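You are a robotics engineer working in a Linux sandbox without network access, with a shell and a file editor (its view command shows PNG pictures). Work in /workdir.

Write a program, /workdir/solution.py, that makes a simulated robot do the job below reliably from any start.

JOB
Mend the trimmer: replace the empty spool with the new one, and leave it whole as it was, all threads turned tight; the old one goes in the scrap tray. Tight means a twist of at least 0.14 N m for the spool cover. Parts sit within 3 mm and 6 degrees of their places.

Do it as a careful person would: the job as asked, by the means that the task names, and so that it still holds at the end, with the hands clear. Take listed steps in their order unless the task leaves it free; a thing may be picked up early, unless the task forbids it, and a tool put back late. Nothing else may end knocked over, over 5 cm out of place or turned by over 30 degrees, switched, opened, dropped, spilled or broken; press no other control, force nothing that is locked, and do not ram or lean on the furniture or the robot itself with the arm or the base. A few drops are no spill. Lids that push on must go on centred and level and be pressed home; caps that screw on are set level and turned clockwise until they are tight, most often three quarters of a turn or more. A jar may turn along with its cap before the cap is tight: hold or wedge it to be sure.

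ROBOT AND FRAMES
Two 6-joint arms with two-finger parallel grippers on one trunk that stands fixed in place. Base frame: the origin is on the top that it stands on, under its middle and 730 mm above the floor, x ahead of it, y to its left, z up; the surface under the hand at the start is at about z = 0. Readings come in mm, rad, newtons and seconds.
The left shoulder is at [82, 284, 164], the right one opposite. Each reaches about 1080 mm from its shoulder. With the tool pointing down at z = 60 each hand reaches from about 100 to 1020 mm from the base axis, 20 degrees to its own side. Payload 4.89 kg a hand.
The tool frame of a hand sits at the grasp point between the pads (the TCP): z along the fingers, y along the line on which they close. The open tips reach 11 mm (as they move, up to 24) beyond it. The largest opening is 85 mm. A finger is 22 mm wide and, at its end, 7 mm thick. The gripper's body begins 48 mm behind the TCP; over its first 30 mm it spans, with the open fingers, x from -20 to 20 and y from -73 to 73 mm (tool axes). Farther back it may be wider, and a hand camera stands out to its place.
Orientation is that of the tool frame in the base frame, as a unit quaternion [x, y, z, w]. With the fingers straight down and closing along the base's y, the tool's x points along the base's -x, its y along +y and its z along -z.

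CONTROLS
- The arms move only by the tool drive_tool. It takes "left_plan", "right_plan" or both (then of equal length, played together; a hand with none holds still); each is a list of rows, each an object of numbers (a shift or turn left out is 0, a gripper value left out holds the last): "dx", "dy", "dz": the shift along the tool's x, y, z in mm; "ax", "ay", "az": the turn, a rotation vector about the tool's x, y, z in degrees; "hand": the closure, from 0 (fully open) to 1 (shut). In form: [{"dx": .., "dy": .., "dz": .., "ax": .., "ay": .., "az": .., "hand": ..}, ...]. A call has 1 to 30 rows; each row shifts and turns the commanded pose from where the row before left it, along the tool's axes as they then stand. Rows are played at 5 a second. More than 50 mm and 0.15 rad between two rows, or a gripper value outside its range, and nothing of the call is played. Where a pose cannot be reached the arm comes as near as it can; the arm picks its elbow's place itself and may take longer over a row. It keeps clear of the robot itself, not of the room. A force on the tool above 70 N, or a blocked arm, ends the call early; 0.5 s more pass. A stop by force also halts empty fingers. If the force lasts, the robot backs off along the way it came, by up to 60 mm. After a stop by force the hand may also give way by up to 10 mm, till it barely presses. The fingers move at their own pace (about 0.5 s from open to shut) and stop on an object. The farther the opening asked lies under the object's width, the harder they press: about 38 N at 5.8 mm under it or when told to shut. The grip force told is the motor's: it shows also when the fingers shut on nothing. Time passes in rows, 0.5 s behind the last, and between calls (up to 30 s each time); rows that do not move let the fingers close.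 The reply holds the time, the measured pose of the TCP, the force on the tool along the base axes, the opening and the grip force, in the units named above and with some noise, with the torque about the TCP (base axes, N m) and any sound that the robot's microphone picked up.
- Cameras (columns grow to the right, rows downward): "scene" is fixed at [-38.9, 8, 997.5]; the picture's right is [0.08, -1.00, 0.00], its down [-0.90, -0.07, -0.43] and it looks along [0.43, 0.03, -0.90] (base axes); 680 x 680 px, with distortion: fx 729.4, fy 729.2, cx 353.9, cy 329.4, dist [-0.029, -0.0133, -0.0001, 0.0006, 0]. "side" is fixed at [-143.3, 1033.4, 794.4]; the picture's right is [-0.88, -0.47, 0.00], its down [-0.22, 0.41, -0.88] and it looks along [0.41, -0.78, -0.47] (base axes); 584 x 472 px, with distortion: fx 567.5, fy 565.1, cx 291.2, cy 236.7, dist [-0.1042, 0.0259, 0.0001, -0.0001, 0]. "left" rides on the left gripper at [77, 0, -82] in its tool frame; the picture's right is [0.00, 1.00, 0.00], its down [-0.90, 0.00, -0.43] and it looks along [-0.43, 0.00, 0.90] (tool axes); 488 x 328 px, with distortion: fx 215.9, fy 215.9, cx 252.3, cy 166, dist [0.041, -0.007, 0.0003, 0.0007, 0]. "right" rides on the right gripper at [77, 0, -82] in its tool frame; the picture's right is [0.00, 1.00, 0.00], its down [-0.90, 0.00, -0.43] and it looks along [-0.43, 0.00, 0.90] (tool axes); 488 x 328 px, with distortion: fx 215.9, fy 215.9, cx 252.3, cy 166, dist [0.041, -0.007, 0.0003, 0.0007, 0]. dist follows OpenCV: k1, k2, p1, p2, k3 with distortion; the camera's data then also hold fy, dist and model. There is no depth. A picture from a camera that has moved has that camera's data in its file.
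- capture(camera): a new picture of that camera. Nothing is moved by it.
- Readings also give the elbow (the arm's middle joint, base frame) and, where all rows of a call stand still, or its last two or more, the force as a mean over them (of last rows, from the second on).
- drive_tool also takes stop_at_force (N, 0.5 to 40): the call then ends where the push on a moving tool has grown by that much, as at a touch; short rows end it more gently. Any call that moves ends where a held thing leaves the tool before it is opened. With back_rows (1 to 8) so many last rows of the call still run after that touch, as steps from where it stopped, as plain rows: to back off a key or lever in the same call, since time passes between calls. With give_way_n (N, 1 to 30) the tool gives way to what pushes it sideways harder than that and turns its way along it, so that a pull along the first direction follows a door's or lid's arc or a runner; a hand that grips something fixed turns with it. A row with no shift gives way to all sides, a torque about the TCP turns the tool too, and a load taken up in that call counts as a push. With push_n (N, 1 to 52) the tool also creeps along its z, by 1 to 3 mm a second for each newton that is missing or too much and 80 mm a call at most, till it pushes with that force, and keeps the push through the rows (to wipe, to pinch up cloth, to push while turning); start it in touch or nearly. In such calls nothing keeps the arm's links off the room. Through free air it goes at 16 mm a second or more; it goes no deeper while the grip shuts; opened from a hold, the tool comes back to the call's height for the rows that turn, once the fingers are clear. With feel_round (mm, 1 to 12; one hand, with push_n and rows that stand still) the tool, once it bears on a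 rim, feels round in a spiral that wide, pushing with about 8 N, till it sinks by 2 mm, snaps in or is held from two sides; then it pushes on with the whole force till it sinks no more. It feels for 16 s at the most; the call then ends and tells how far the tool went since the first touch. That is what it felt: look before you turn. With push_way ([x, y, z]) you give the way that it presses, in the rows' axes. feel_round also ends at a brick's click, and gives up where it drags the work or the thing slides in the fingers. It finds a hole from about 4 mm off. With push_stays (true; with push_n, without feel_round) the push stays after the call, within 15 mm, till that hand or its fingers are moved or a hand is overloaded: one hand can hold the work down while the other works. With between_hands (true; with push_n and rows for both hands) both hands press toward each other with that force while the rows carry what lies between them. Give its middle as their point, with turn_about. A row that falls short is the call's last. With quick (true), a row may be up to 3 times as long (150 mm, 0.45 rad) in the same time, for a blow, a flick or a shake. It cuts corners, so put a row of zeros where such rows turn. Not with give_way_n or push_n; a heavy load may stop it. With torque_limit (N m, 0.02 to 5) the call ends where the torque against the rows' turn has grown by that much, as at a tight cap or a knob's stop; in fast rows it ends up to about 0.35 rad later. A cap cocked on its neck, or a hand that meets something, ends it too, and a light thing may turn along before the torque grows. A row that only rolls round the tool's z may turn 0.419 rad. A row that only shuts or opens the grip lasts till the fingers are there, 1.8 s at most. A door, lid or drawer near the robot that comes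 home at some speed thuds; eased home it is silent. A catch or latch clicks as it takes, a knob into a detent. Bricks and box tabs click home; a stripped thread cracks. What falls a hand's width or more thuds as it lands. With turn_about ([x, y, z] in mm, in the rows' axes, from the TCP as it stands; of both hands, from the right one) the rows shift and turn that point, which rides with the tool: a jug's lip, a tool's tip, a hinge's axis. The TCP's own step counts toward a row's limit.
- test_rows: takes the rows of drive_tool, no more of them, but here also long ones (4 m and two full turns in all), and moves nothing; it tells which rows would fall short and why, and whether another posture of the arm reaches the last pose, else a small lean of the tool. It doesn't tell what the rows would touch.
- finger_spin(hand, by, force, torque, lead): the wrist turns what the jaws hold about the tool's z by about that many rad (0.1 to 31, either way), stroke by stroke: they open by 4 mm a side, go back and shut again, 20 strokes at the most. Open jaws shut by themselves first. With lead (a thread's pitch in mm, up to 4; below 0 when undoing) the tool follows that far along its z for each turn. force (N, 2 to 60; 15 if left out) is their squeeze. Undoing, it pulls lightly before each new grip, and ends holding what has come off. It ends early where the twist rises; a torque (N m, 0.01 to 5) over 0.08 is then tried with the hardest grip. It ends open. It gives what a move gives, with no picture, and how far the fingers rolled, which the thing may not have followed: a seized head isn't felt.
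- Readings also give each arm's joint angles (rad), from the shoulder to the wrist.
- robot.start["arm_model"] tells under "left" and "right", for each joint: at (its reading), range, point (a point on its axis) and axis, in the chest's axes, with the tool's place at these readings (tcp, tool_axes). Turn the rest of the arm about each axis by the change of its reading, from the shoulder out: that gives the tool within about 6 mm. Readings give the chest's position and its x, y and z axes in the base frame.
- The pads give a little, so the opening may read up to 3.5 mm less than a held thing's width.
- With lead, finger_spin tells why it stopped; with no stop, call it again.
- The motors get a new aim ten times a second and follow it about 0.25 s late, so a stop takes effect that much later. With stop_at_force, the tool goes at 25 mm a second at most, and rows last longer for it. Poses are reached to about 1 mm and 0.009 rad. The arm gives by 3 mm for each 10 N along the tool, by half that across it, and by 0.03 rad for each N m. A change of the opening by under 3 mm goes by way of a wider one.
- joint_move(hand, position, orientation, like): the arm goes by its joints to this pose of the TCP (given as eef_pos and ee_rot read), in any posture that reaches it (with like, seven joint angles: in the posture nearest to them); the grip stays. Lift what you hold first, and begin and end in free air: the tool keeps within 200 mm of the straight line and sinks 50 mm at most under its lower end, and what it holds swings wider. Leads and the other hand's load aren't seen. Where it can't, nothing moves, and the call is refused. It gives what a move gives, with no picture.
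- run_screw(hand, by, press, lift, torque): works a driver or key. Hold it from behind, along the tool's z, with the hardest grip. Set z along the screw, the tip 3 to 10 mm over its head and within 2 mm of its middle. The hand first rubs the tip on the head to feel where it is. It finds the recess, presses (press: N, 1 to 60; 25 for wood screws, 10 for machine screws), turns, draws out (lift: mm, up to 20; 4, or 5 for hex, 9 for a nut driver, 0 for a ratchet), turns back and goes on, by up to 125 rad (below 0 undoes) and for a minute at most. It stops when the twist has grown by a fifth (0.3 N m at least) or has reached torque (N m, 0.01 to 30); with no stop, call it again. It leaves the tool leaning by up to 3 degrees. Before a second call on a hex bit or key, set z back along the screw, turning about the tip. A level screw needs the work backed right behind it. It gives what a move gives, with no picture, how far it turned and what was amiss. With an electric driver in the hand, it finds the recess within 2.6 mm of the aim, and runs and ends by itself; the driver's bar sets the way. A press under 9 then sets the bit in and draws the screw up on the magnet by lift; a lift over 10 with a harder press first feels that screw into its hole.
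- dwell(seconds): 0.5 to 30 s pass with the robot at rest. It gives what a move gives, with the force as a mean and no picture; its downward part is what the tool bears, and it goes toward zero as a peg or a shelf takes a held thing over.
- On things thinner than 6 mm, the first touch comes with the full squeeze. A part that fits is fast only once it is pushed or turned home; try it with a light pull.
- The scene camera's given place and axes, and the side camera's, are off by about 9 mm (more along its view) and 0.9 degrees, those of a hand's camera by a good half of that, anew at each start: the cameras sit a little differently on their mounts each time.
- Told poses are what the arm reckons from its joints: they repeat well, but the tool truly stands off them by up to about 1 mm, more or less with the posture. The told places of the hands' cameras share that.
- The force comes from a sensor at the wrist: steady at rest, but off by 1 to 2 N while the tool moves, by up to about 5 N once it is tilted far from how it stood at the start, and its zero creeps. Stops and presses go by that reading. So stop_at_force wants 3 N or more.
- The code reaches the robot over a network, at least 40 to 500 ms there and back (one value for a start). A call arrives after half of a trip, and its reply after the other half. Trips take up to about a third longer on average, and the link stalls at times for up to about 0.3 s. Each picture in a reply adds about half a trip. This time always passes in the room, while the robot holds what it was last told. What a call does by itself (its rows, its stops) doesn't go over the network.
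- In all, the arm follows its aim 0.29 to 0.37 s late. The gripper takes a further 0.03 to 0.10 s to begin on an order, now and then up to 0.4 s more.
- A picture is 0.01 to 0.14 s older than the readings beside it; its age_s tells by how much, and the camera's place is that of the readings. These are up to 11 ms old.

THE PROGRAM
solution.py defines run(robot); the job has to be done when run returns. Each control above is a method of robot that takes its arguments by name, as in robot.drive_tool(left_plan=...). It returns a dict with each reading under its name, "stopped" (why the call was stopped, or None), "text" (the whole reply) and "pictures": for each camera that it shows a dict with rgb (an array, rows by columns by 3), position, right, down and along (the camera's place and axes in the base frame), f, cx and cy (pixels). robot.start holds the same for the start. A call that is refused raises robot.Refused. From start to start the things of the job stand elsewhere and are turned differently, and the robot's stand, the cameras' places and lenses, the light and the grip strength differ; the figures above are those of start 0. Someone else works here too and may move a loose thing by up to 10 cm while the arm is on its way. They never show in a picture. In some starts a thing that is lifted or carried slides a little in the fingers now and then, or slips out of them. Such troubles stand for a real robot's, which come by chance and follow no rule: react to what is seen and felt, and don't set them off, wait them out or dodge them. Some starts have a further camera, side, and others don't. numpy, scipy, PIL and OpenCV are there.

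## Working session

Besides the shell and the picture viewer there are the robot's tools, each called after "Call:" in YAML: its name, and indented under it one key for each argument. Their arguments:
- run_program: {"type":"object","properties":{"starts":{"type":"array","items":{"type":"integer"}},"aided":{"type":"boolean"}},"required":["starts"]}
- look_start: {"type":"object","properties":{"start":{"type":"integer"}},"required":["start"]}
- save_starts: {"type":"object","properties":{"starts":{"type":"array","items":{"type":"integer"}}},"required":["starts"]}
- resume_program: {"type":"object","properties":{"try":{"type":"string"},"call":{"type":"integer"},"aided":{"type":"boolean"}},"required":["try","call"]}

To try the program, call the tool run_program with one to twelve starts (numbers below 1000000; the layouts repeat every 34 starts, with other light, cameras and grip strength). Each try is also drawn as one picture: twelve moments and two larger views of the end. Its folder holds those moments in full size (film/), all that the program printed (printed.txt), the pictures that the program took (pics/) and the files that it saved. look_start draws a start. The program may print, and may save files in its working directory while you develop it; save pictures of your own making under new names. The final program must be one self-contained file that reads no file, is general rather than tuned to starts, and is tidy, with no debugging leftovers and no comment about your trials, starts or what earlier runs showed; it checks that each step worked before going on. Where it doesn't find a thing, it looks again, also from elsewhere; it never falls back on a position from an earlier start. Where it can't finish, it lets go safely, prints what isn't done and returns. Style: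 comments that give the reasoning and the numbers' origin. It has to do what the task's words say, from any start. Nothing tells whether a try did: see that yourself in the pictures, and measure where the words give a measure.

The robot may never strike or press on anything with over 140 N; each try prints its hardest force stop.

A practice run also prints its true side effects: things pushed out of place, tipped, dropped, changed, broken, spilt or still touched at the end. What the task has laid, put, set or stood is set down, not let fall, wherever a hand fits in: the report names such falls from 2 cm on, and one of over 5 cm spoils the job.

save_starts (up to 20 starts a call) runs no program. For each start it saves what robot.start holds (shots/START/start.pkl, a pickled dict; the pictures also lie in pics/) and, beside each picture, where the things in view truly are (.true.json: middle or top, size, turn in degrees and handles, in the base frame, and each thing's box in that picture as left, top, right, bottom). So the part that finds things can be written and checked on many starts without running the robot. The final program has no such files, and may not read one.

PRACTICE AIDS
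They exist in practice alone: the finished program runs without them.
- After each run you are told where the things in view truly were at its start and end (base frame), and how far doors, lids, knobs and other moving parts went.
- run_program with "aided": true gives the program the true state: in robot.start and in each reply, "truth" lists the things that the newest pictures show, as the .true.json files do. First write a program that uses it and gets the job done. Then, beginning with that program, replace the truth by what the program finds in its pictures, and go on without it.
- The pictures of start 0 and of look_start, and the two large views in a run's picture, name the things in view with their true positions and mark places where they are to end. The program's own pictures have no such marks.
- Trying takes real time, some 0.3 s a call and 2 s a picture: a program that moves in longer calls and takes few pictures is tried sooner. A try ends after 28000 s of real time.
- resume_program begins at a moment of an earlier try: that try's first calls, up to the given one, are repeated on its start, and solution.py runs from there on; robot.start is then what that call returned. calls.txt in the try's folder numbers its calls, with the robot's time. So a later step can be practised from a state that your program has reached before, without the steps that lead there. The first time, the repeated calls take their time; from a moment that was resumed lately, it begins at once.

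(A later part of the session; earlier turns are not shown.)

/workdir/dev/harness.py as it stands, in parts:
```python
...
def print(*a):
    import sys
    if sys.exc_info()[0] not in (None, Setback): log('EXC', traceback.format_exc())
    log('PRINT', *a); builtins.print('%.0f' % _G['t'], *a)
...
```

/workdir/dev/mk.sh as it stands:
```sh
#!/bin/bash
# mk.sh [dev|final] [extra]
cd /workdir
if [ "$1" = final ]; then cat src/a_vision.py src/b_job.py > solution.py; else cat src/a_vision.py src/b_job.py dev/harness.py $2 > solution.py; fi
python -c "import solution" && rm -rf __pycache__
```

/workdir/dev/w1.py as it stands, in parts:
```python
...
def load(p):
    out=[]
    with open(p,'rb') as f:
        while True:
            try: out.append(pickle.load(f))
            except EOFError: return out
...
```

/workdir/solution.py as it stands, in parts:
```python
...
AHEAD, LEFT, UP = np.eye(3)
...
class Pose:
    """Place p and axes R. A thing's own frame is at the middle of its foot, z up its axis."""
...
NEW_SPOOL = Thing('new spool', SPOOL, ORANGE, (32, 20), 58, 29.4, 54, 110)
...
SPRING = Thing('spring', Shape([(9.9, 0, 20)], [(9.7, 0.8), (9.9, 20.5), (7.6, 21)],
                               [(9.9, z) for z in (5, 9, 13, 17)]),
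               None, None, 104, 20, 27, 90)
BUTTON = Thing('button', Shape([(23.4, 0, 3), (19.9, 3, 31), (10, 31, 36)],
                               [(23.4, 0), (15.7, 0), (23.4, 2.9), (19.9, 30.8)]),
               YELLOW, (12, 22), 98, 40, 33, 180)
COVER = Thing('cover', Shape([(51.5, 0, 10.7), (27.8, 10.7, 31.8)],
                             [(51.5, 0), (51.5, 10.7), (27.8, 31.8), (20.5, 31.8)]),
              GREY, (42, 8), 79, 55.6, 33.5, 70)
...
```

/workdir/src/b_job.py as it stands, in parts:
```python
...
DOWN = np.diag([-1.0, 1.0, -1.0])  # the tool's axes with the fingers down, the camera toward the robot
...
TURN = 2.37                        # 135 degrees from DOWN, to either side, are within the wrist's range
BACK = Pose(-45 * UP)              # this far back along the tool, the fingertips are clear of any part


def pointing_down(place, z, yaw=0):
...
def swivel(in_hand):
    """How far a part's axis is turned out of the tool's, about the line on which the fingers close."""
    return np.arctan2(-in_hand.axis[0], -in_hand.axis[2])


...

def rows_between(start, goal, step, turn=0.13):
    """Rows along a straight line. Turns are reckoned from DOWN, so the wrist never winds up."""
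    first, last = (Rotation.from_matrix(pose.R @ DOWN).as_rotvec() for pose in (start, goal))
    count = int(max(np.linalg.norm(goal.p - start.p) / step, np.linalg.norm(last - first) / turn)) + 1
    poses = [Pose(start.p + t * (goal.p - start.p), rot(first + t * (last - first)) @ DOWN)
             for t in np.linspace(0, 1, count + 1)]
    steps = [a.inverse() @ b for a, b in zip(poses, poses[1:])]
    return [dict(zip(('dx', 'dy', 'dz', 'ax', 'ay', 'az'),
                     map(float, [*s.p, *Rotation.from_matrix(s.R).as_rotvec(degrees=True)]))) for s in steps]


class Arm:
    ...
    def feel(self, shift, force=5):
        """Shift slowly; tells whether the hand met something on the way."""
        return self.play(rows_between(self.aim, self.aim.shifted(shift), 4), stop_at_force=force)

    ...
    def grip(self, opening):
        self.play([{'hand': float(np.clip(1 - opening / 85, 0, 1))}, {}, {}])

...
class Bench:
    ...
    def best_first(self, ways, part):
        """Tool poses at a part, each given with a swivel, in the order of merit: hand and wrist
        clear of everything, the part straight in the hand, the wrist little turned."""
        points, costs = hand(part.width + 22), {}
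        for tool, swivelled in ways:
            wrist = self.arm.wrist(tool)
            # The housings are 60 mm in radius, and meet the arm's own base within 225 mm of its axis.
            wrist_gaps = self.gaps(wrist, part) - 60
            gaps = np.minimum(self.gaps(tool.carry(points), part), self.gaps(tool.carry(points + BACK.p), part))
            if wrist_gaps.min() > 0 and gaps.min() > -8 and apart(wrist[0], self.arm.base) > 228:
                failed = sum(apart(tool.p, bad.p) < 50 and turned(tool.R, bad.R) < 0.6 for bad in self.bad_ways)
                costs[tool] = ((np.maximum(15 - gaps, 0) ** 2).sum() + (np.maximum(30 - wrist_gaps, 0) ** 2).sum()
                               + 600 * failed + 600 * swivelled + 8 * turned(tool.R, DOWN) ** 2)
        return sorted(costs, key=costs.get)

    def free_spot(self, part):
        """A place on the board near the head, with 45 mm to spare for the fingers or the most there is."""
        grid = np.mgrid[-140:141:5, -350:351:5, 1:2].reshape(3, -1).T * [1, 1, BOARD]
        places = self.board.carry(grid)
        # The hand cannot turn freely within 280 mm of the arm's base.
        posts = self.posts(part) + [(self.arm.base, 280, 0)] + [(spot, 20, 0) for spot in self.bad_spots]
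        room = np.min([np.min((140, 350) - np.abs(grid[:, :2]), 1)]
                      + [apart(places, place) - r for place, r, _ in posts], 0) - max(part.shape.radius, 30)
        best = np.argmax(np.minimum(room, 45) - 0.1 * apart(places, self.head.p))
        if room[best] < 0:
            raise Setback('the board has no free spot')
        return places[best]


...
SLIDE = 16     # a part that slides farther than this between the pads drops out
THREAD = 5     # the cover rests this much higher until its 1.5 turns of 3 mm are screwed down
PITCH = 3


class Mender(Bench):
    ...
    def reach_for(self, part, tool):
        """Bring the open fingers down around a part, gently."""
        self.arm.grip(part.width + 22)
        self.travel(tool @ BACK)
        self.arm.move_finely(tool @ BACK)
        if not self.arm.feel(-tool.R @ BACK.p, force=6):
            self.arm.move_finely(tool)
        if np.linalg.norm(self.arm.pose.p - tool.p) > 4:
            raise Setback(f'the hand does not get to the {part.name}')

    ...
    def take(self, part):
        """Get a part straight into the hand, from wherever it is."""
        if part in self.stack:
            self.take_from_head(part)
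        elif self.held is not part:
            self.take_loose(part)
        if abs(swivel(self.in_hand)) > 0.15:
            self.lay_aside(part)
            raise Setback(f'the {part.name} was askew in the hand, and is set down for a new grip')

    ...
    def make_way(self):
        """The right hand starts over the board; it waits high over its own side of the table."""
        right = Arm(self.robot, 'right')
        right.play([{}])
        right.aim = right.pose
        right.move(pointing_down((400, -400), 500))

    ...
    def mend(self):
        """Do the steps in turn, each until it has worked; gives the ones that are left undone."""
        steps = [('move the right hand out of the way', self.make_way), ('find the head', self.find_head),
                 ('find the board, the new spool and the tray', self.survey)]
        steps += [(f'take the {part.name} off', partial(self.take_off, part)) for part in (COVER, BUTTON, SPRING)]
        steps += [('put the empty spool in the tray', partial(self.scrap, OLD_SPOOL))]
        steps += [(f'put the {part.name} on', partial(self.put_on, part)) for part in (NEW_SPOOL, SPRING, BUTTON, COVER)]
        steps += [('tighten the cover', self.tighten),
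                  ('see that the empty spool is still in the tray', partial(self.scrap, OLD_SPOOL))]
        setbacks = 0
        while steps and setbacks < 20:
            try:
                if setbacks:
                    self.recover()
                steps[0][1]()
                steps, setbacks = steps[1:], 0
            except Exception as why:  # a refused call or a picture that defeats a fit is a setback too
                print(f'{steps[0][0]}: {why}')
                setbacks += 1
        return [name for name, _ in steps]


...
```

```bash
cd /workdir && awk '$1>300 && $1<353' runs/029_start56/out.txt | cut -c1-200; echo; awk '$1>320 && $1<383' runs/029_start58/out.txt | cut -c1-200; echo; awk '$1>225 && $1<303' runs/029_start55/out.txt | cut -c1-200;  grep -h "closed new spool" runs/02[4-9]*/out.txt | cut -c18-200 | awk '{print $(NF-4),$(NF-2),$NF}' | sort -k2 -n | tr '\n' ';'
```

```text
 307.1 c159 p21  ranked scrap tray 2 w 150 0.72 err [ 0.13 -0.38 -0.51] tilt 0/0 at [425.0, -145.0, 27.0] other [(0.17, [444, -15, 25])] 0.2s
 307.1 c159 p21  ranked empty spool 2 w 24 0.58 err [ 0.63  1.06 -3.73] tilt 0/0 at [424.0, -144.0, 39.0] other [(0.23, [427, -161, 55])] 0.8s
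 313.6 c163 p23  ranked new spool 2 w 150 0.71 err [ 0.5   0.65 -1.12] tilt 15/16 at [218.0, 8.0, 34.0] other [(0.19, [208, 39, 50])] 1.3s
 321.5 c167 p24  ranked new spool 3 w 20 0.70 err [ 0.26  0.86 -0.57] tilt 15/16 at [218.0, 8.0, 34.0] other [(0.15, [210, 21, 58])] 0.9s
 337.3 c179 p25   support pick_up new spool 0.68 err [ 0.27  0.73 -0.56] tilt 15/16 at [218.0, 8.0, 34.0]
 339.3 c180 p25  closed new spool 29.2 [-4.51 -0.   55.34] F [-1.2  1.3  0.6] yaw 60 lean 13 swivel -8
 344.9 c183 p26   support review head 0.58 err [0.41 0.55 0.  ]
 352.9 c189 p26   stop drive_tool row 5 F by as much as was asked; the com [362.4, 130.8, 191.9] [1.1, -0.8, 0.0] [0.05, -0.04, -0.02] 28.3
 352.9 c189 p26  lower new spool [359.52 131.48  70.  ] above 66.4 off [-0.04 -0.68] yaw -0 lean 8

 330.7 c145 p21  ranked scrap tray 2 w 150 0.60 err [ 2.28  0.06 -1.66] tilt 0/0 at [425.0, -145.0, 27.0] other [(0.13, [458, -33, 28])] 0.2s
 330.7 c145 p21  ranked empty spool 2 w 24 0.55 err [-0.97  1.62  1.77] tilt 0/0 at [427.0, -145.0, 39.0] other [(0.2, [437, -159, 56])] 0.8s
 338.1 c149 p23  ranked new spool 2 w 150 0.73 err [-0.73  0.38 -1.22] tilt 12/13 at [209.0, -57.0, 32.0] other [(0.18, [187, -59, 45])] 1.2s
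 344.2 c152 p24  ranked new spool 3 w 20 0.73 err [-0.91  0.48 -0.75] tilt 12/13 at [209.0, -57.0, 32.0] other [(0.11, [205, -62, 57])] 0.8s
 360.7 c162 p25   support pick_up new spool 0.72 err [-1.02  0.76 -0.78] tilt 12/13 at [209.0, -57.0, 32.0]
 363.4 c163 p25  closed new spool 30.0 [-6.68 -0.   55.58] F [0.  0.7 0.7] yaw -2 lean 0 swivel -12
 378.3 c169 p25   stop drive_tool row 16 F by as much as was asked; the co [295.1, -84.8, 67.6] [-1.2, 0.9, 0.4] [-0.16, -0.14, 0.02] 30.0
 378.3 c169 p25  lower new spool [290.43 -84.42  12.  ] above -0.2 off [ 0.03 -0.38] yaw -0 lean 12
 382.1 c171 p25 PRINT put the new spool on: the new spool was askew in the hand, and is set down for a new grip

 229.4 c107 p15   stop drive_tool row 16 F by as much as was asked; the co [369.2, -129.7, 70.8] [0.0, -0.6, 1.1] [0.04, -0.03, 0.01] 29.9
 229.4 c107 p15  lower empty spool [ 369.4  -129.43   15.47] above 0.3 off [-0.07 -0.27] yaw -0 lean 0
 237.9 c114 p17  ranked scrap tray 2 w 150 0.57 err [ 2.09  0.7  -0.75] tilt 0/0 at [367.0, -130.0, 27.0] other [(0.24, [347, -105, 30])] 0.2s
 237.9 c114 p17  ranked empty spool 2 w 24 0.51 err [1.08 0.79 0.59] tilt 0/0 at [368.0, -130.0, 39.0] other [(0.24, [379, -108, 51])] 0.8s
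 243.1 c118 p19  ranked new spool 2 w 150 0.76 err [ 1.23  0.22 -0.63] tilt 10/10 at [197.0, -129.0, 30.0] other [(0.15, [185, -120, 52])] 1.5s
 249.9 c122 p20  ranked new spool 3 w 20 0.00 err [ 66.9  -62.42   0.05] tilt 0/0 at [121.0, -67.0, 23.0] other [(0.0, [180, -125, 54])] 0.9s
 249.9 c122 p20 PRINT put the new spool on: the new spool is no longer where it was seen
 259.4 c129 p22  ranked new spool 2 w 150 0.88 err [ 0.46 -0.15 -0.3 ] tilt 0/0 at [121.0, -67.0, 23.0] other [(0.2, [114, -87, 54])] 1.2s
 264.6 c133 p24  ranked new spool 2 w 150 0.83 err [ 0.66  0.01 -0.15] tilt 0/0 at [121.0, -67.0, 23.0] other [(0.16, [105, -77, 54])] 1.1s
 271.6 c137 p25  ranked new spool 3 w 20 0.76 err [ 0.53 -0.02 -0.15] tilt 0/0 at [121.0, -67.0, 23.0] other [(0.13, [118, -79, 47])] 0.8s
 282.8 c145 p26   support pick_up new spool 0.64 err [-0.11  0.02 -0.15] tilt 0/0 at [121.0, -67.0, 23.0]
 284.4 c146 p26  closed new spool 28.8 [-11.49  -0.    54.79] F [-0.1  0.7  2.7] yaw 15 lean 20 swivel -20
 298.6 c152 p26   stop drive_tool row 16 F by as much as was asked; the co [288.9, 132.8, 67.1] [0.3, -0.1, 0.3] [-0.05, 0.01, 0.04] 28.4
 298.6 c152 p26  lower new spool [281.7  136.24  12.  ] above -0.4 off [0.53 0.41] yaw -30 lean 20
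 301.9 c154 p26 PRINT put the new spool on: the new spool was askew in the hand, and is set down for a new grip
-0 0 -0;-0 0 -0;-0 0 -0;-0 0 -0;-0 0 -0;-0 0 -0;-0 0 -0;-0 0 0;-0 0 0;-0 0 0;-0 0 0;-0 0 0;-0 0 0;-0 0 0;-0 0 0;-0 0 0;-0 0 0;-0 0 0;-1 0 -12;-2 0 -12;-3 0 -12;0 0 -0;0 0 -0;0 0 0;0 0 0;0 0 0;0 0 0;0 0 0;59 10 -6;43 11 -11;-13 12 -0;-2 12 -0;58 13 -8;60 13 -8;1 14 0;59 14 -8;76 14 -4;15 20 -20;-24 23 -2;
```

View /workdir/runs/029_start55/film.png

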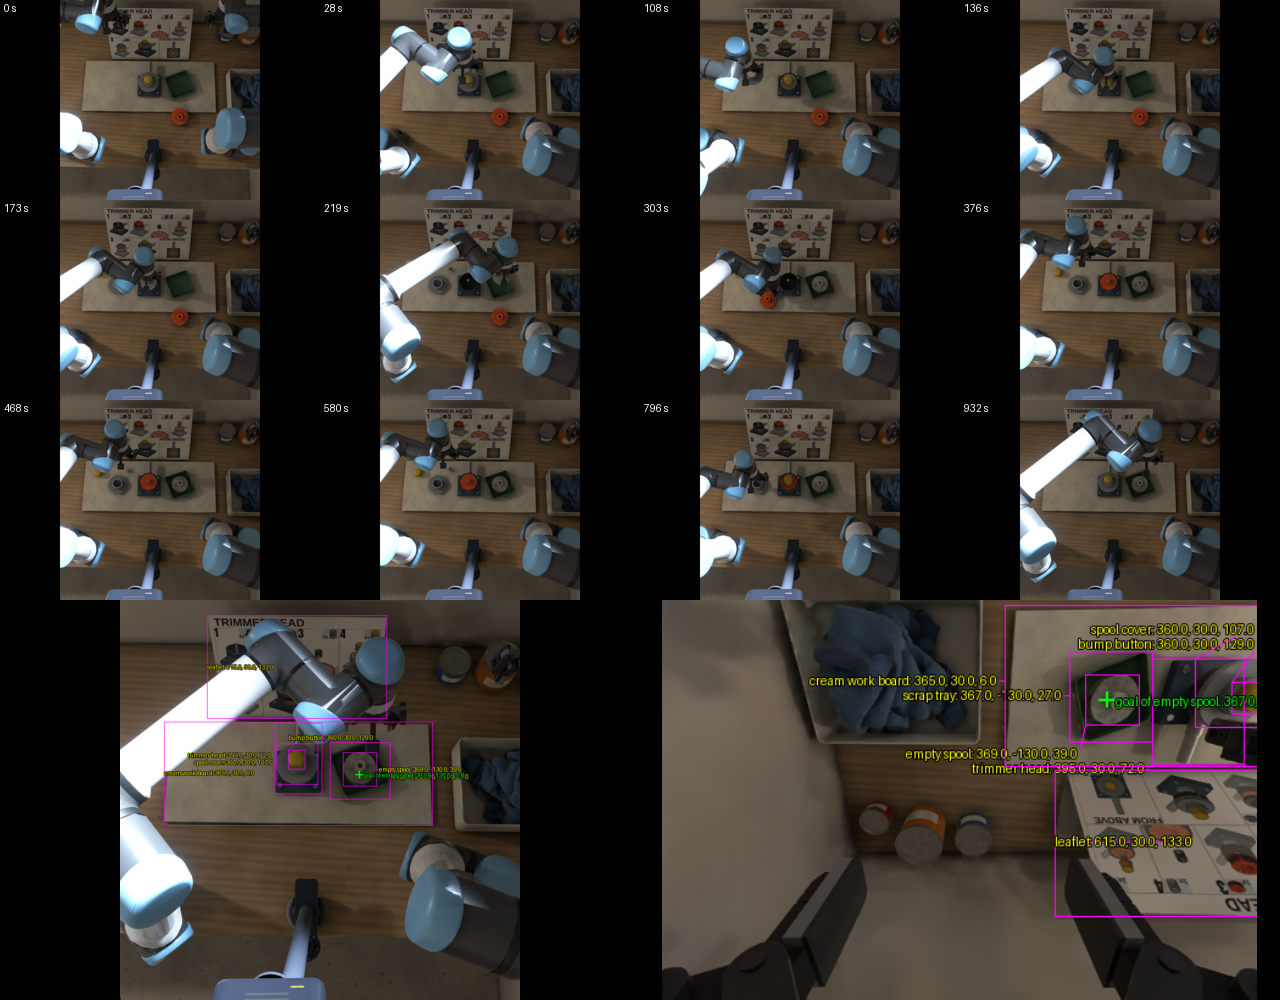

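```bash
cd /workdir && python - <<'E'
import cv2,numpy as np
im=cv2.imread('runs/029_start55/pics/000_scene.png'); print(im.shape)
c=im[15:210,135:470].astype(np.float32); c=np.clip(c/np.percentile(c,99),0,1)**.8*255
cv2.imwrite('view/a.png',cv2.resize(c.astype(np.uint8),None,fx=3.6,fy=3.6,interpolation=cv2.INTER_CUBIC))
E
```

```text
(680, 680, 3)
```

View /workdir/view/a.png

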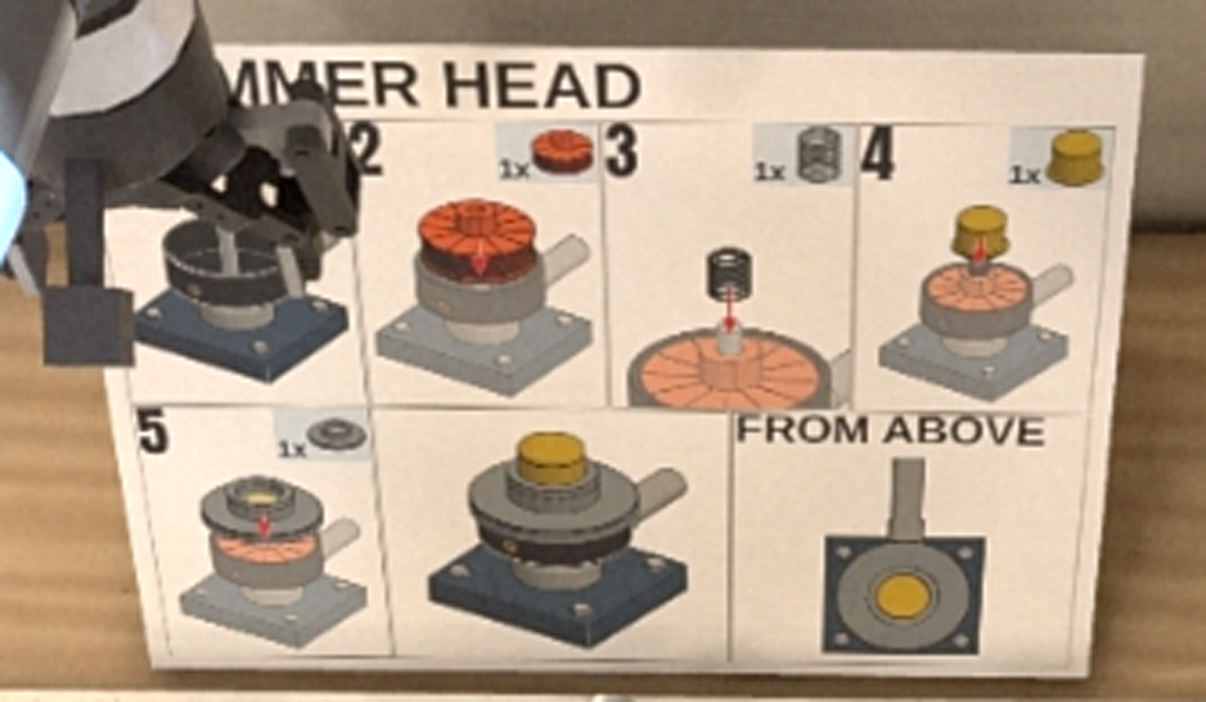

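```bash
cd /workdir && python - <<'E'
def sub(s,a,b):
    assert s.count(a)==1,(s.count(a),a); return s.replace(a,b)
p='src/b_job.py'; s=open(p).read()
s=sub(s,"""        if abs(swivel(self.in_hand)) > 0.15:
""","""        if abs(swivel(self.in_hand)) > 0.08:  # the seats leave too little play for a slanted grip
""")
s=sub(s,'''"""The right hand starts over the board; it waits high over its own side of the table."""''',
 '''"""The right hand is not needed, so it waits high over its own side of the table."""''')
s=sub(s,'''        """Bring the open fingers down around a part, gently."""
        self.arm.grip(part.width + 22)''','''        """Bring the open fingers down around a part, gently."""
        self.arm.grip(part.width + GAPE)''')
s=s.replace("width + 22","width + GAPE")
s=sub(s,"""BACK = Pose(-45 * UP)              # this far back along the tool, the fingertips are clear of any part
""","""BACK = Pose(-45 * UP)              # this far back along the tool, the fingertips are clear of any part
GAPE = 22                          # the jaws open this much wider than a part: 78 of 85 mm at the cover
""")
s=sub(s,'''        """Rows along a straight line.''','''        """Rows along a straight line.''') if False else s
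s=sub(s,'''def rows_between(start, goal, step, turn=0.13):
    """Rows along a straight line. Turns are reckoned from DOWN, so the wrist never winds up."""''',
'''def rows_between(start, goal, step, turn=0.13):
    """Rows along a straight line, each within the 0.15 rad allowed. Turns are reckoned from DOWN,
    so the wrist never winds up."""''')
s=sub(s,'''        """Shift slowly; tells whether the hand met something on the way."""''',
'''        """Shift slowly; tells whether the hand met something. A moving tool reads up to 2 N by itself."""''')
s=sub(s,'''    def free_spot(self, part):''','''    def free_spot(self, part):''')
s=sub(s,'''        """Do the steps in turn, each until it has worked; gives the ones that are left undone."""''',
'''        """Do the steps in the leaflet's order, each until it has worked; gives those left undone.

        Standing a fallen part up takes several new grips, so a step may have 20 setbacks.
        """''')
s=sub(s,"PITCH = 3\n","PITCH = 3      # of the cover's thread\n")
s=sub(s,"until its 1.5 turns of 3 mm are screwed down","until its 1.5 turns are screwed down")
open(p,'w').write(s)
E
dev/mk.sh final; python -m pyflakes solution.py 2>&1 | head; awk 'length>120' solution.py | cut -c1-140; grep -n -i "start\|trial\|\brun\b\|debug\|truth\|open(" solution.py; wc -l solution.py
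```

```text
python3.13: No module named pyflakes
    corners = ((10, 0, tip), (10, 7, tip), (11, 0, tip - 38), (20, -3, -48), (20, 28, -48), (20, 28, -70), (20, -20, -70))
        steps += [(f'put the {part.name} on', partial(self.put_on, part)) for part in (NEW_SPOOL, SPRING, BUTTON, COVER)]
492:def rows_between(start, goal, step, turn=0.13):
495:    first, last = (Rotation.from_matrix(pose.R @ DOWN).as_rotvec() for pose in (start, goal))
496:    count = int(max(np.linalg.norm(goal.p - start.p) / step, np.linalg.norm(last - first) / turn)) + 1
497:    poses = [Pose(start.p + t * (goal.p - start.p), rot(first + t * (last - first)) @ DOWN)
508:        self.robot, self.side, self.reply = robot, side, robot.start
509:        self.base = np.add(robot.start['chest position'], robot.start['arm_model'][side]['point'][0])
1148:def run(robot):
1152 solution.py
```

```bash
cd /workdir && python - <<'E'
def sub(s,a,b):
    assert s.count(a)==1,(s.count(a),a); return s.replace(a,b)
p='src/b_job.py'; s=open(p).read()
s=sub(s,"""    corners = ((10, 0, tip), (10, 7, tip), (11, 0, tip - 38), (20, -3, -48), (20, 28, -48), (20, 28, -70), (20, -20, -70))
""","""    corners = ((10, 0, tip), (10, 7, tip), (11, 0, tip - 38),
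               (20, -3, -48), (20, 28, -48), (20, 28, -70), (20, -20, -70))
""")
s=sub(s,"""        steps += [(f'put the {part.name} on', partial(self.put_on, part)) for part in (NEW_SPOOL, SPRING, BUTTON, COVER)]
""","""        steps += [(f'put the {part.name} on', partial(self.put_on, part))
                  for part in (NEW_SPOOL, SPRING, BUTTON, COVER)]
""")
open(p,'w').write(s)
E
dev/mk.sh final; python - <<'E'
import ast,re,collections
s=open('/workdir/solution.py').read(); t=ast.parse(s)
names=[n.name for n in ast.walk(t) if isinstance(n,(ast.FunctionDef,ast.ClassDef))]+[n.id for x in t.body if isinstance(x,ast.Assign) for n in ast.walk(x.targets[0]) if isinstance(n,ast.Name)]+['dataclass','partial','chain']
print([n for n in names if len(re.findall(r'\b%s\b'%n,s))<2])
E
cp solution.py dev/final_v5.py
```

```text
['run', '__matmul__']
```

Call:
run_program:
  starts: [102,105,108,111,114,117]

```text
start 102: the program ran to its end; ended at 577 s after 358 calls; force stops 0; side effects: none; picture: runs/030_start102/film.png
truly, at the start (base frame, mm): new spool middle [290.0, -59.0, 35.0], turned 31.0 degrees; bump button middle [360.0, 130.0, 129.0], turned -90.0 degrees; spool cover middle [360.0, 130.0, 107.0], turned -90.0 degrees; scrap tray top [425.0, -145.0, 16.0], turned 90.0 degrees; leaflet middle [619.0, 52.0, 133.0], turned -90.0 degrees; trimmer head middle [395.0, 130.0, 72.0], turned -90.0 degrees; cream work board middle [365.0, 130.0, 6.0], turned -90.0 degrees; scrap tray middle [425.0, -145.0, 27.0], turned -90.0 degrees; grease tin middle [670.0, -290.0, 31.0], turned -90.0 degrees; hand cleaner tin middle [660.0, -410.0, 50.0], turned -90.0 degrees
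truly, at the end (base frame, mm): new spool middle [358.0, 132.0, 93.0], turned 31.0 degrees; bump button middle [357.0, 132.0, 129.0], turned -91.0 degrees; spool cover middle [358.0, 132.0, 107.0], turned -90.0 degrees; empty spool middle [427.0, -144.0, 39.0], turned -90.0 degrees; scrap tray top [425.0, -145.0, 16.0], turned 90.0 degrees; scrap tray middle [425.0, -145.0, 27.0], turned -90.0 degrees; leaflet middle [619.0, 52.0, 133.0], turned -90.0 degrees; trimmer head middle [393.0, 132.0, 72.0], turned -91.0 degrees; grease tin middle [670.0, -290.0, 31.0], turned -90.0 degrees; blue t-shirt middle [333.0, -453.0, 48.0], its own corners (two of the hem, then the upper outer ends) [[427.0, -444.0, 8.0], [323.0, -472.0, 6.0], [414.0, -324.0, 16.0], [402.0, -512.0, 5.0]], the middle of its top edge [223.0, -420.0, 9.0], 12% lying open; washing basket middle [325.0, -430.0, 43.0], turned -90.0 degrees; cream work board middle [365.0, 130.0, 6.0], turned -90.0 degrees; hand cleaner tin middle [660.0, -410.0, 50.0], turned -90.0 degrees
tighten the cover: the arm does not reach the pose
The trimmer is mended.

start 105: the program ran to its end; ended at 542 s after 328 calls; force stops 0; side effects: none; picture: runs/030_start105/film.png
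truly, at the start (base frame, mm): new spool middle [253.0, -25.0, 35.0], turned -7.0 degrees; bump button middle [360.0, 180.0, 129.0], turned -90.0 degrees; spool cover middle [360.0, 180.0, 107.0], turned -90.0 degrees; scrap tray top [425.0, -95.0, 16.0], turned 90.0 degrees; leaflet middle [622.0, 193.0, 133.0], turned -88.0 degrees; scrap tray middle [425.0, -95.0, 27.0], turned -90.0 degrees
truly, at the end (base frame, mm): new spool middle [360.0, 181.0, 93.0], turned -7.0 degrees; bump button middle [361.0, 181.0, 129.0], turned -90.0 degrees; spool cover middle [360.0, 181.0, 107.0], turned -99.0 degrees; empty spool middle [428.0, -94.0, 39.0], turned -90.0 degrees; scrap tray top [425.0, -95.0, 16.0], turned 90.0 degrees; scrap tray middle [425.0, -95.0, 27.0], turned -90.0 degrees; trimmer head middle [395.0, 181.0, 72.0], turned -90.0 degrees; grease tin middle [670.0, -240.0, 31.0], turned -90.0 degrees; leaflet middle [622.0, 193.0, 133.0], turned -88.0 degrees; blue t-shirt middle [333.0, -402.0, 48.0], its own corners (two of the hem, then the upper outer ends) [[427.0, -394.0, 8.0], [323.0, -421.0, 6.0], [414.0, -273.0, 16.0], [402.0, -462.0, 5.0]], the middle of its top edge [223.0, -370.0, 9.0], 12% lying open; washing basket middle [325.0, -380.0, 43.0], turned -90.0 degrees; cream work board middle [365.0, 180.0, 6.0], turned -90.0 degrees; hand cleaner tin middle [660.0, -360.0, 50.0], turned -90.0 degrees
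put the cover on: the cover is no longer where it was seen
The trimmer is mended.

start 108: the program ran to its end; ended at 652 s after 345 calls; force stops 0; side effects: none; picture: runs/030_start108/film.png
truly, at the start (base frame, mm): new spool middle [210.0, 58.0, 32.0], turned -162.0 degrees; bump button middle [360.0, 130.0, 129.0], turned -90.0 degrees; spool cover middle [360.0, 130.0, 107.0], turned -90.0 degrees; scrap tray top [251.0, -88.0, 16.0], turned 88.0 degrees; leaflet middle [623.0, 43.0, 133.0], turned -91.0 degrees; trimmer head middle [395.0, 130.0, 72.0], turned -90.0 degrees; scrap tray middle [251.0, -88.0, 27.0], turned -92.0 degrees; cream work board middle [365.0, 130.0, 6.0], turned -90.0 degrees
truly, at the end (base frame, mm): new spool middle [359.0, 129.0, 93.0], turned -148.0 degrees; bump button middle [359.0, 129.0, 129.0], turned -91.0 degrees; spool cover middle [359.0, 130.0, 107.0], turned -92.0 degrees; empty spool middle [254.0, -89.0, 39.0], turned -86.0 degrees; scrap tray top [251.0, -88.0, 16.0], turned 88.0 degrees; scrap tray middle [251.0, -88.0, 27.0], turned -92.0 degrees; trimmer head middle [394.0, 130.0, 72.0], turned -90.0 degrees; cream work board middle [365.0, 130.0, 6.0], turned -90.0 degrees
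take the spring off: the move was stopped: stopped in row 10 (left hand): the held thing left the tool; the commanded pose is now the measured one
The trimmer is mended.

start 111: the program ran to its end; ended at 699 s after 407 calls; force stops 0; side effects: none; picture: runs/030_start111/film.png
truly, at the start (base frame, mm): new spool middle [262.0, 32.0, 35.0], turned -17.0 degrees; bump button middle [360.0, 180.0, 129.0], turned -90.0 degrees; spool cover middle [360.0, 180.0, 107.0], turned -90.0 degrees; scrap tray top [425.0, -95.0, 16.0], turned 90.0 degrees; scrap tray middle [425.0, -95.0, 27.0], turned -90.0 degrees; grease tin middle [670.0, -240.0, 31.0], turned -90.0 degrees; hand cleaner tin middle [660.0, -360.0, 50.0], turned -90.0 degrees; leaflet middle [621.0, 173.0, 133.0], turned -90.0 degrees
truly, at the end (base frame, mm): new spool middle [353.0, 189.0, 93.0], turned -18.0 degrees; bump button middle [353.0, 189.0, 129.0], turned -89.0 degrees; spool cover middle [352.0, 189.0, 107.0], turned -55.0 degrees; empty spool middle [428.0, -95.0, 39.0], turned -90.0 degrees; scrap tray top [425.0, -95.0, 16.0], turned 90.0 degrees; scrap tray middle [425.0, -95.0, 27.0], turned -90.0 degrees; leaflet middle [621.0, 173.0, 133.0], turned -90.0 degrees; grease tin middle [670.0, -240.0, 31.0], turned -90.0 degrees; trimmer head middle [387.0, 187.0, 72.0], turned -92.0 degrees; cream work board middle [365.0, 180.0, 6.0], turned -90.0 degrees; blue t-shirt middle [333.0, -403.0, 48.0], its own corners (two of the hem, then the upper outer ends) [[427.0, -394.0, 8.0], [323.0, -422.0, 6.0], [414.0, -274.0, 16.0], [402.0, -462.0, 5.0]], the middle of its top edge [223.0, -370.0, 9.0], 12% lying open; washing basket middle [325.0,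 -380.0, 43.0], turned -90.0 degrees
put the new spool on: the new spool is no longer where it was seen
put the cover on: the move was stopped: stopped in row 12 (left hand): the held thing left the tool; the commanded pose is now the measured one
put the cover on: the cover does not sit in its place
The trimmer is mended.

start 114: the program ran to its end; ended at 543 s after 314 calls; force stops 0; side effects: none; picture: runs/030_start114/film.png
truly, at the start (base frame, mm): new spool middle [407.0, 55.0, 35.0], turned 177.0 degrees; bump button middle [360.0, 180.0, 129.0], turned -90.0 degrees; spool cover middle [360.0, 180.0, 107.0], turned -90.0 degrees; scrap tray top [425.0, -95.0, 16.0], turned 90.0 degrees; leaflet middle [624.0, 135.0, 133.0], turned -88.0 degrees; scrap tray middle [425.0, -95.0, 27.0], turned -90.0 degrees; grease tin middle [670.0, -240.0, 31.0], turned -90.0 degrees; hand cleaner tin middle [660.0, -360.0, 50.0], turned -90.0 degrees; trimmer head middle [395.0, 180.0, 72.0], turned -90.0 degrees
truly, at the end (base frame, mm): new spool middle [360.0, 181.0, 93.0], turned 178.0 degrees; bump button middle [360.0, 181.0, 129.0], turned -90.0 degrees; spool cover middle [360.0, 181.0, 107.0], turned -92.0 degrees; empty spool middle [425.0, -96.0, 39.0], turned -96.0 degrees; scrap tray top [425.0, -95.0, 16.0], turned 90.0 degrees; scrap tray middle [425.0, -95.0, 27.0], turned -90.0 degrees; leaflet middle [624.0, 135.0, 133.0], turned -88.0 degrees; trimmer head middle [395.0, 180.0, 72.0], turned -90.0 degrees; grease tin middle [670.0, -240.0, 31.0], turned -90.0 degrees; blue t-shirt middle [333.0, -403.0, 48.0], its own corners (two of the hem, then the upper outer ends) [[427.0, -394.0, 8.0], [323.0, -422.0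, 6.0], [414.0, -274.0, 16.0], [402.0, -462.0, 5.0]], the middle of its top edge [223.0, -370.0, 9.0], 12% lying open; washing basket middle [325.0, -380.0, 43.0], turned -90.0 degrees; cream work board middle [365.0, 180.0, 6.0], turned -90.0 degrees; hand cleaner tin middle [660.0, -360.0, 50.0], turned -90.0 degrees
The trimmer is mended.

start 117: the program ran to its end; ended at 557 s after 324 calls; force stops 0; side effects: none; picture: runs/030_start117/film.png
truly, at the start (base frame, mm): new spool middle [235.0, 15.0, 35.0], turned -161.0 degrees; bump button middle [360.0, 80.0, 129.0], turned -90.0 degrees; spool cover middle [360.0, 80.0, 107.0], turned -90.0 degrees; scrap tray top [425.0, -195.0, 16.0], turned 90.0 degrees; grease tin middle [670.0, -340.0, 31.0], turned -90.0 degrees; leaflet middle [619.0, 92.0, 133.0], turned -91.0 degrees; scrap tray middle [425.0, -195.0, 27.0], turned -90.0 degrees; hand cleaner tin middle [660.0, -460.0, 50.0], turned -90.0 degrees; trimmer head middle [395.0, 80.0, 72.0], turned -90.0 degrees; cream work board middle [365.0, 80.0, 6.0], turned -90.0 degrees
truly, at the end (base frame, mm): new spool middle [361.0, 81.0, 93.0], turned -161.0 degrees; bump button middle [361.0, 82.0, 129.0], turned -90.0 degrees; spool cover middle [360.0, 81.0, 107.0], turned -91.0 degrees; empty spool middle [427.0, -194.0, 39.0], turned -90.0 degrees; scrap tray top [425.0, -195.0, 16.0], turned 90.0 degrees; scrap tray middle [425.0, -195.0, 27.0], turned -90.0 degrees; trimmer head middle [395.0, 81.0, 72.0], turned -90.0 degrees; grease tin middle [670.0, -340.0, 31.0], turned -90.0 degrees; leaflet middle [619.0, 92.0, 133.0], turned -91.0 degrees; cream work board middle [365.0, 80.0, 6.0], turned -90.0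 degrees; blue t-shirt middle [333.0, -503.0, 48.0], its own corners (two of the hem, then the upper outer ends) [[427.0, -494.0, 8.0], [323.0, -522.0, 6.0], [414.0, -374.0, 16.0], [402.0, -562.0, 5.0]], the middle of its top edge [223.0, -470.0, 9.0], 12% lying open; washing basket middle [325.0, -480.0, 43.0], turned -90.0 degrees; hand cleaner tin middle [660.0, -460.0, 50.0], turned -90.0 degrees
The trimmer is mended.
```

```bash
cd /workdir && head -5 runs/030_start111/calls.txt | cut -c1-300; wc -l runs/030_start111/calls.txt; cat runs/030_start111/printed.txt; ls runs/030_start111 runs/030_start111/film; grep -n "left the tool" runs/030_start111/calls.txt | cut -c1-200
```

```text
1 1.0 s drive_tool
2 4.5 s drive_tool
3 4.7 s test_rows
4 8.4 s drive_tool
5 8.6 s capture
407 runs/030_start111/calls.txt
put the new spool on: the new spool is no longer where it was seen
put the cover on: the move was stopped: stopped in row 12 (left hand): the held thing left the tool; the commanded pose is now the measured one
put the cover on: the cover does not sit in its place
The trimmer is mended.
runs/030_start111:
calls.txt
film
film.png
pics
printed.txt
solution.py

runs/030_start111/film:
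00_0s.png
01_32s.png
02_56s.png
03_125s.png
04_159s.png
05_196s.png
06_244s.png
07_303s.png
08_378s.png
09_443s.png
10_564s.png
11_699s.png
```

View /workdir/runs/030_start111/film.png

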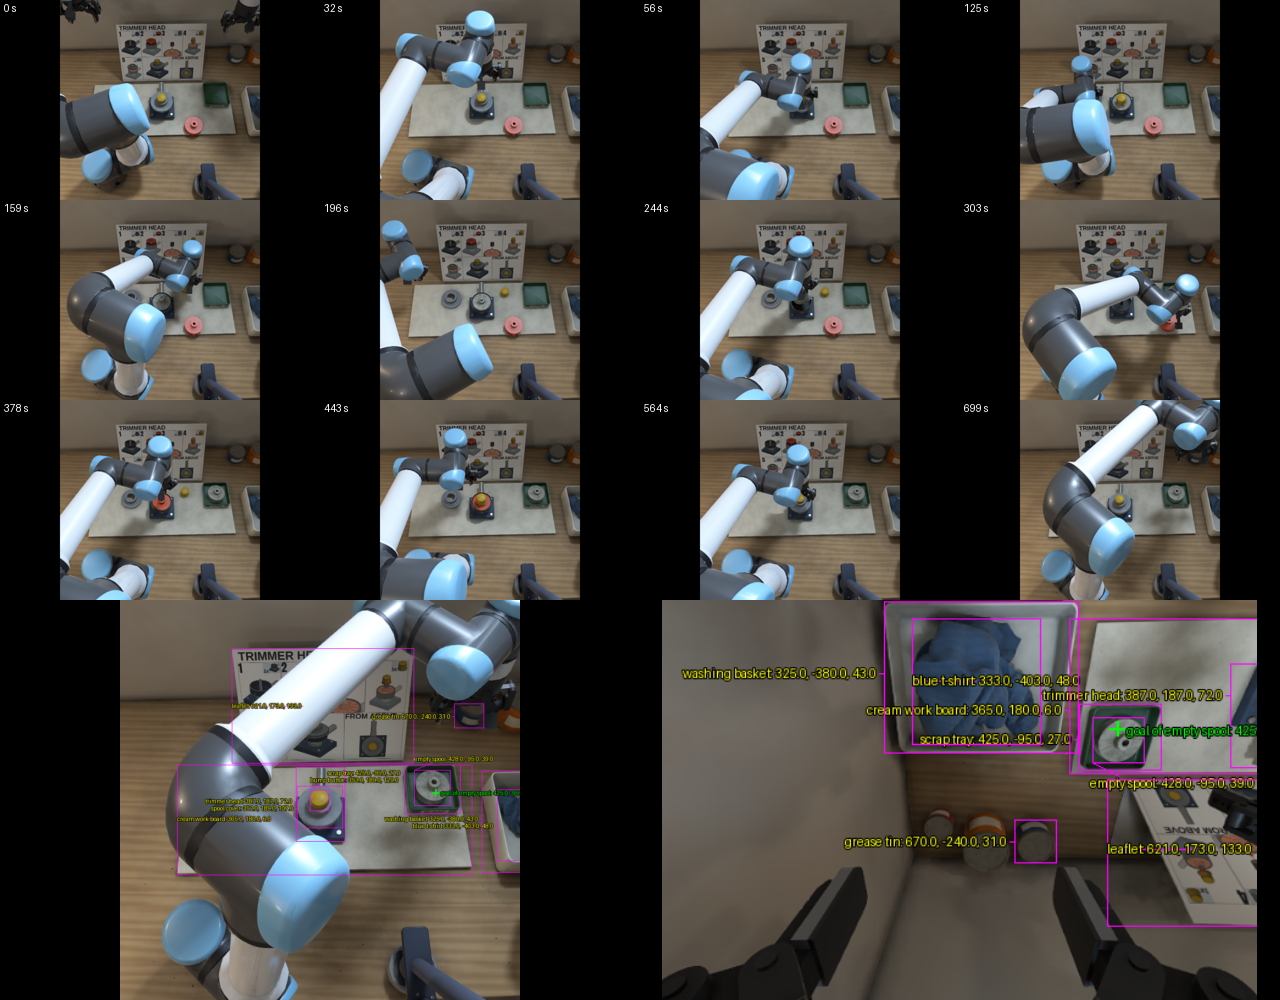

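```bash
cd /workdir && awk '$2>440 && $2<620' runs/030_start111/calls.txt | awk '{printf "%s:%s:%s ", $1,$2,substr($4,1,3)}'; python - <<'E'
import cv2,numpy as np,glob,json
fs=sorted(glob.glob('runs/030_start111/pics/*_left.png'))
fs=[f for f in fs if 265<=int(f.split('/')[-1][:3])<=372]
print(len(fs)); ims=[]
for f in fs[:20]:
    im=cv2.imread(f).astype(np.float32); im=(np.clip(im/np.percentile(im,98),0,1)**.8*255).astype(np.uint8)[0:260,100:400].copy()
    j=json.load(open(f[:-4]+'.json'))
    cv2.putText(im,f.split('/')[-1][:3]+' %s'%np.round(j['position']).astype(int),(5,15),0,.5,(0,0,255)); ims.append(im)
while len(ims)%5: ims.append(ims[0]*0)
cv2.imwrite('view/a.png',np.vstack([np.hstack(ims[i:i+5]) for i in range(0,len(ims),5)]))
E
```

```text
251:440.7:dri 252:440.9:cap 253:441.2:tes 254:443.1:dri 255:443.4:cap 256:443.7:tes 257:445.4:dri 258:445.6:cap 259:448.9:dri 260:449.3:tes 261:451.8:dri 262:452.1:cap 263:453.0:tes 264:454.5:dri 265:455.8:dri 266:457.1:dri 267:460.4:dri 268:461.6:dri 269:461.9:cap 270:463.9:dri 271:466.8:dri 272:468.1:dri 273:470.0:dri 274:471.6:dri 275:471.9:tes 276:473.7:dri 277:473.9:cap 278:474.3:tes 279:476.0:dri 280:476.3:cap 281:479.5:dri 282:479.8:tes 283:482.2:dri 284:482.5:cap 285:483.4:tes 286:484.9:dri 287:486.1:dri 288:487.4:dri 289:488.7:dri 290:490.0:dri 291:491.3:dri 292:494.5:dri 293:495.8:dri 294:497.0:dri 295:498.3:dri 296:499.6:dri 297:499.9:cap 298:501.9:dri 299:505.3:dri 300:507.6:dri 301:507.8:cap 302:509.7:dri 303:511.2:dri 304:512.5:dri 305:513.7:dri 306:518.1:dri 307:535.0:dri 308:537.1:dri 309:538.8:dri 310:540.2:dri 311:541.5:dri 312:541.7:cap 313:543.1:dri 314:544.8:dri 315:546.2:dri 316:547.7:dri 317:547.9:cap 318:548.3:tes 319:550.0:dri 320:550.2:cap 321:550.7:tes 322:552.4:dri 323:552.6:cap 324:556.0:dri 325:556.3:tes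 326:558.2:dri 327:559.7:dri 328:559.9:cap 329:560.8:tes 330:562.2:dri 331:563.5:dri 332:564.8:dri 333:568.1:dri 334:569.3:dri 335:570.6:dri 336:571.9:dri 337:573.1:dri 338:573.4:cap 339:575.2:dri 340:577.5:dri 341:579.3:dri 342:579.6:cap 343:580.0:tes 344:581.6:dri 345:581.8:cap 346:582.2:tes 347:583.9:dri 348:584.1:cap 349:586.1:dri 350:586.3:cap 351:588.1:dri 352:589.6:dri 353:590.9:dri 354:592.1:dri 355:596.7:dri 356:598.4:dri 357:600.2:dri 358:601.7:dri 359:602.0:cap 360:603.5:dri 361:603.7:cap 362:605.1:dri 363:605.4:cap 364:607.0:dri 365:611.0:dri 366:612.5:dri 367:613.8:dri 368:617.1:dri 369:618.4:dri 370:619.7:dri 18
```

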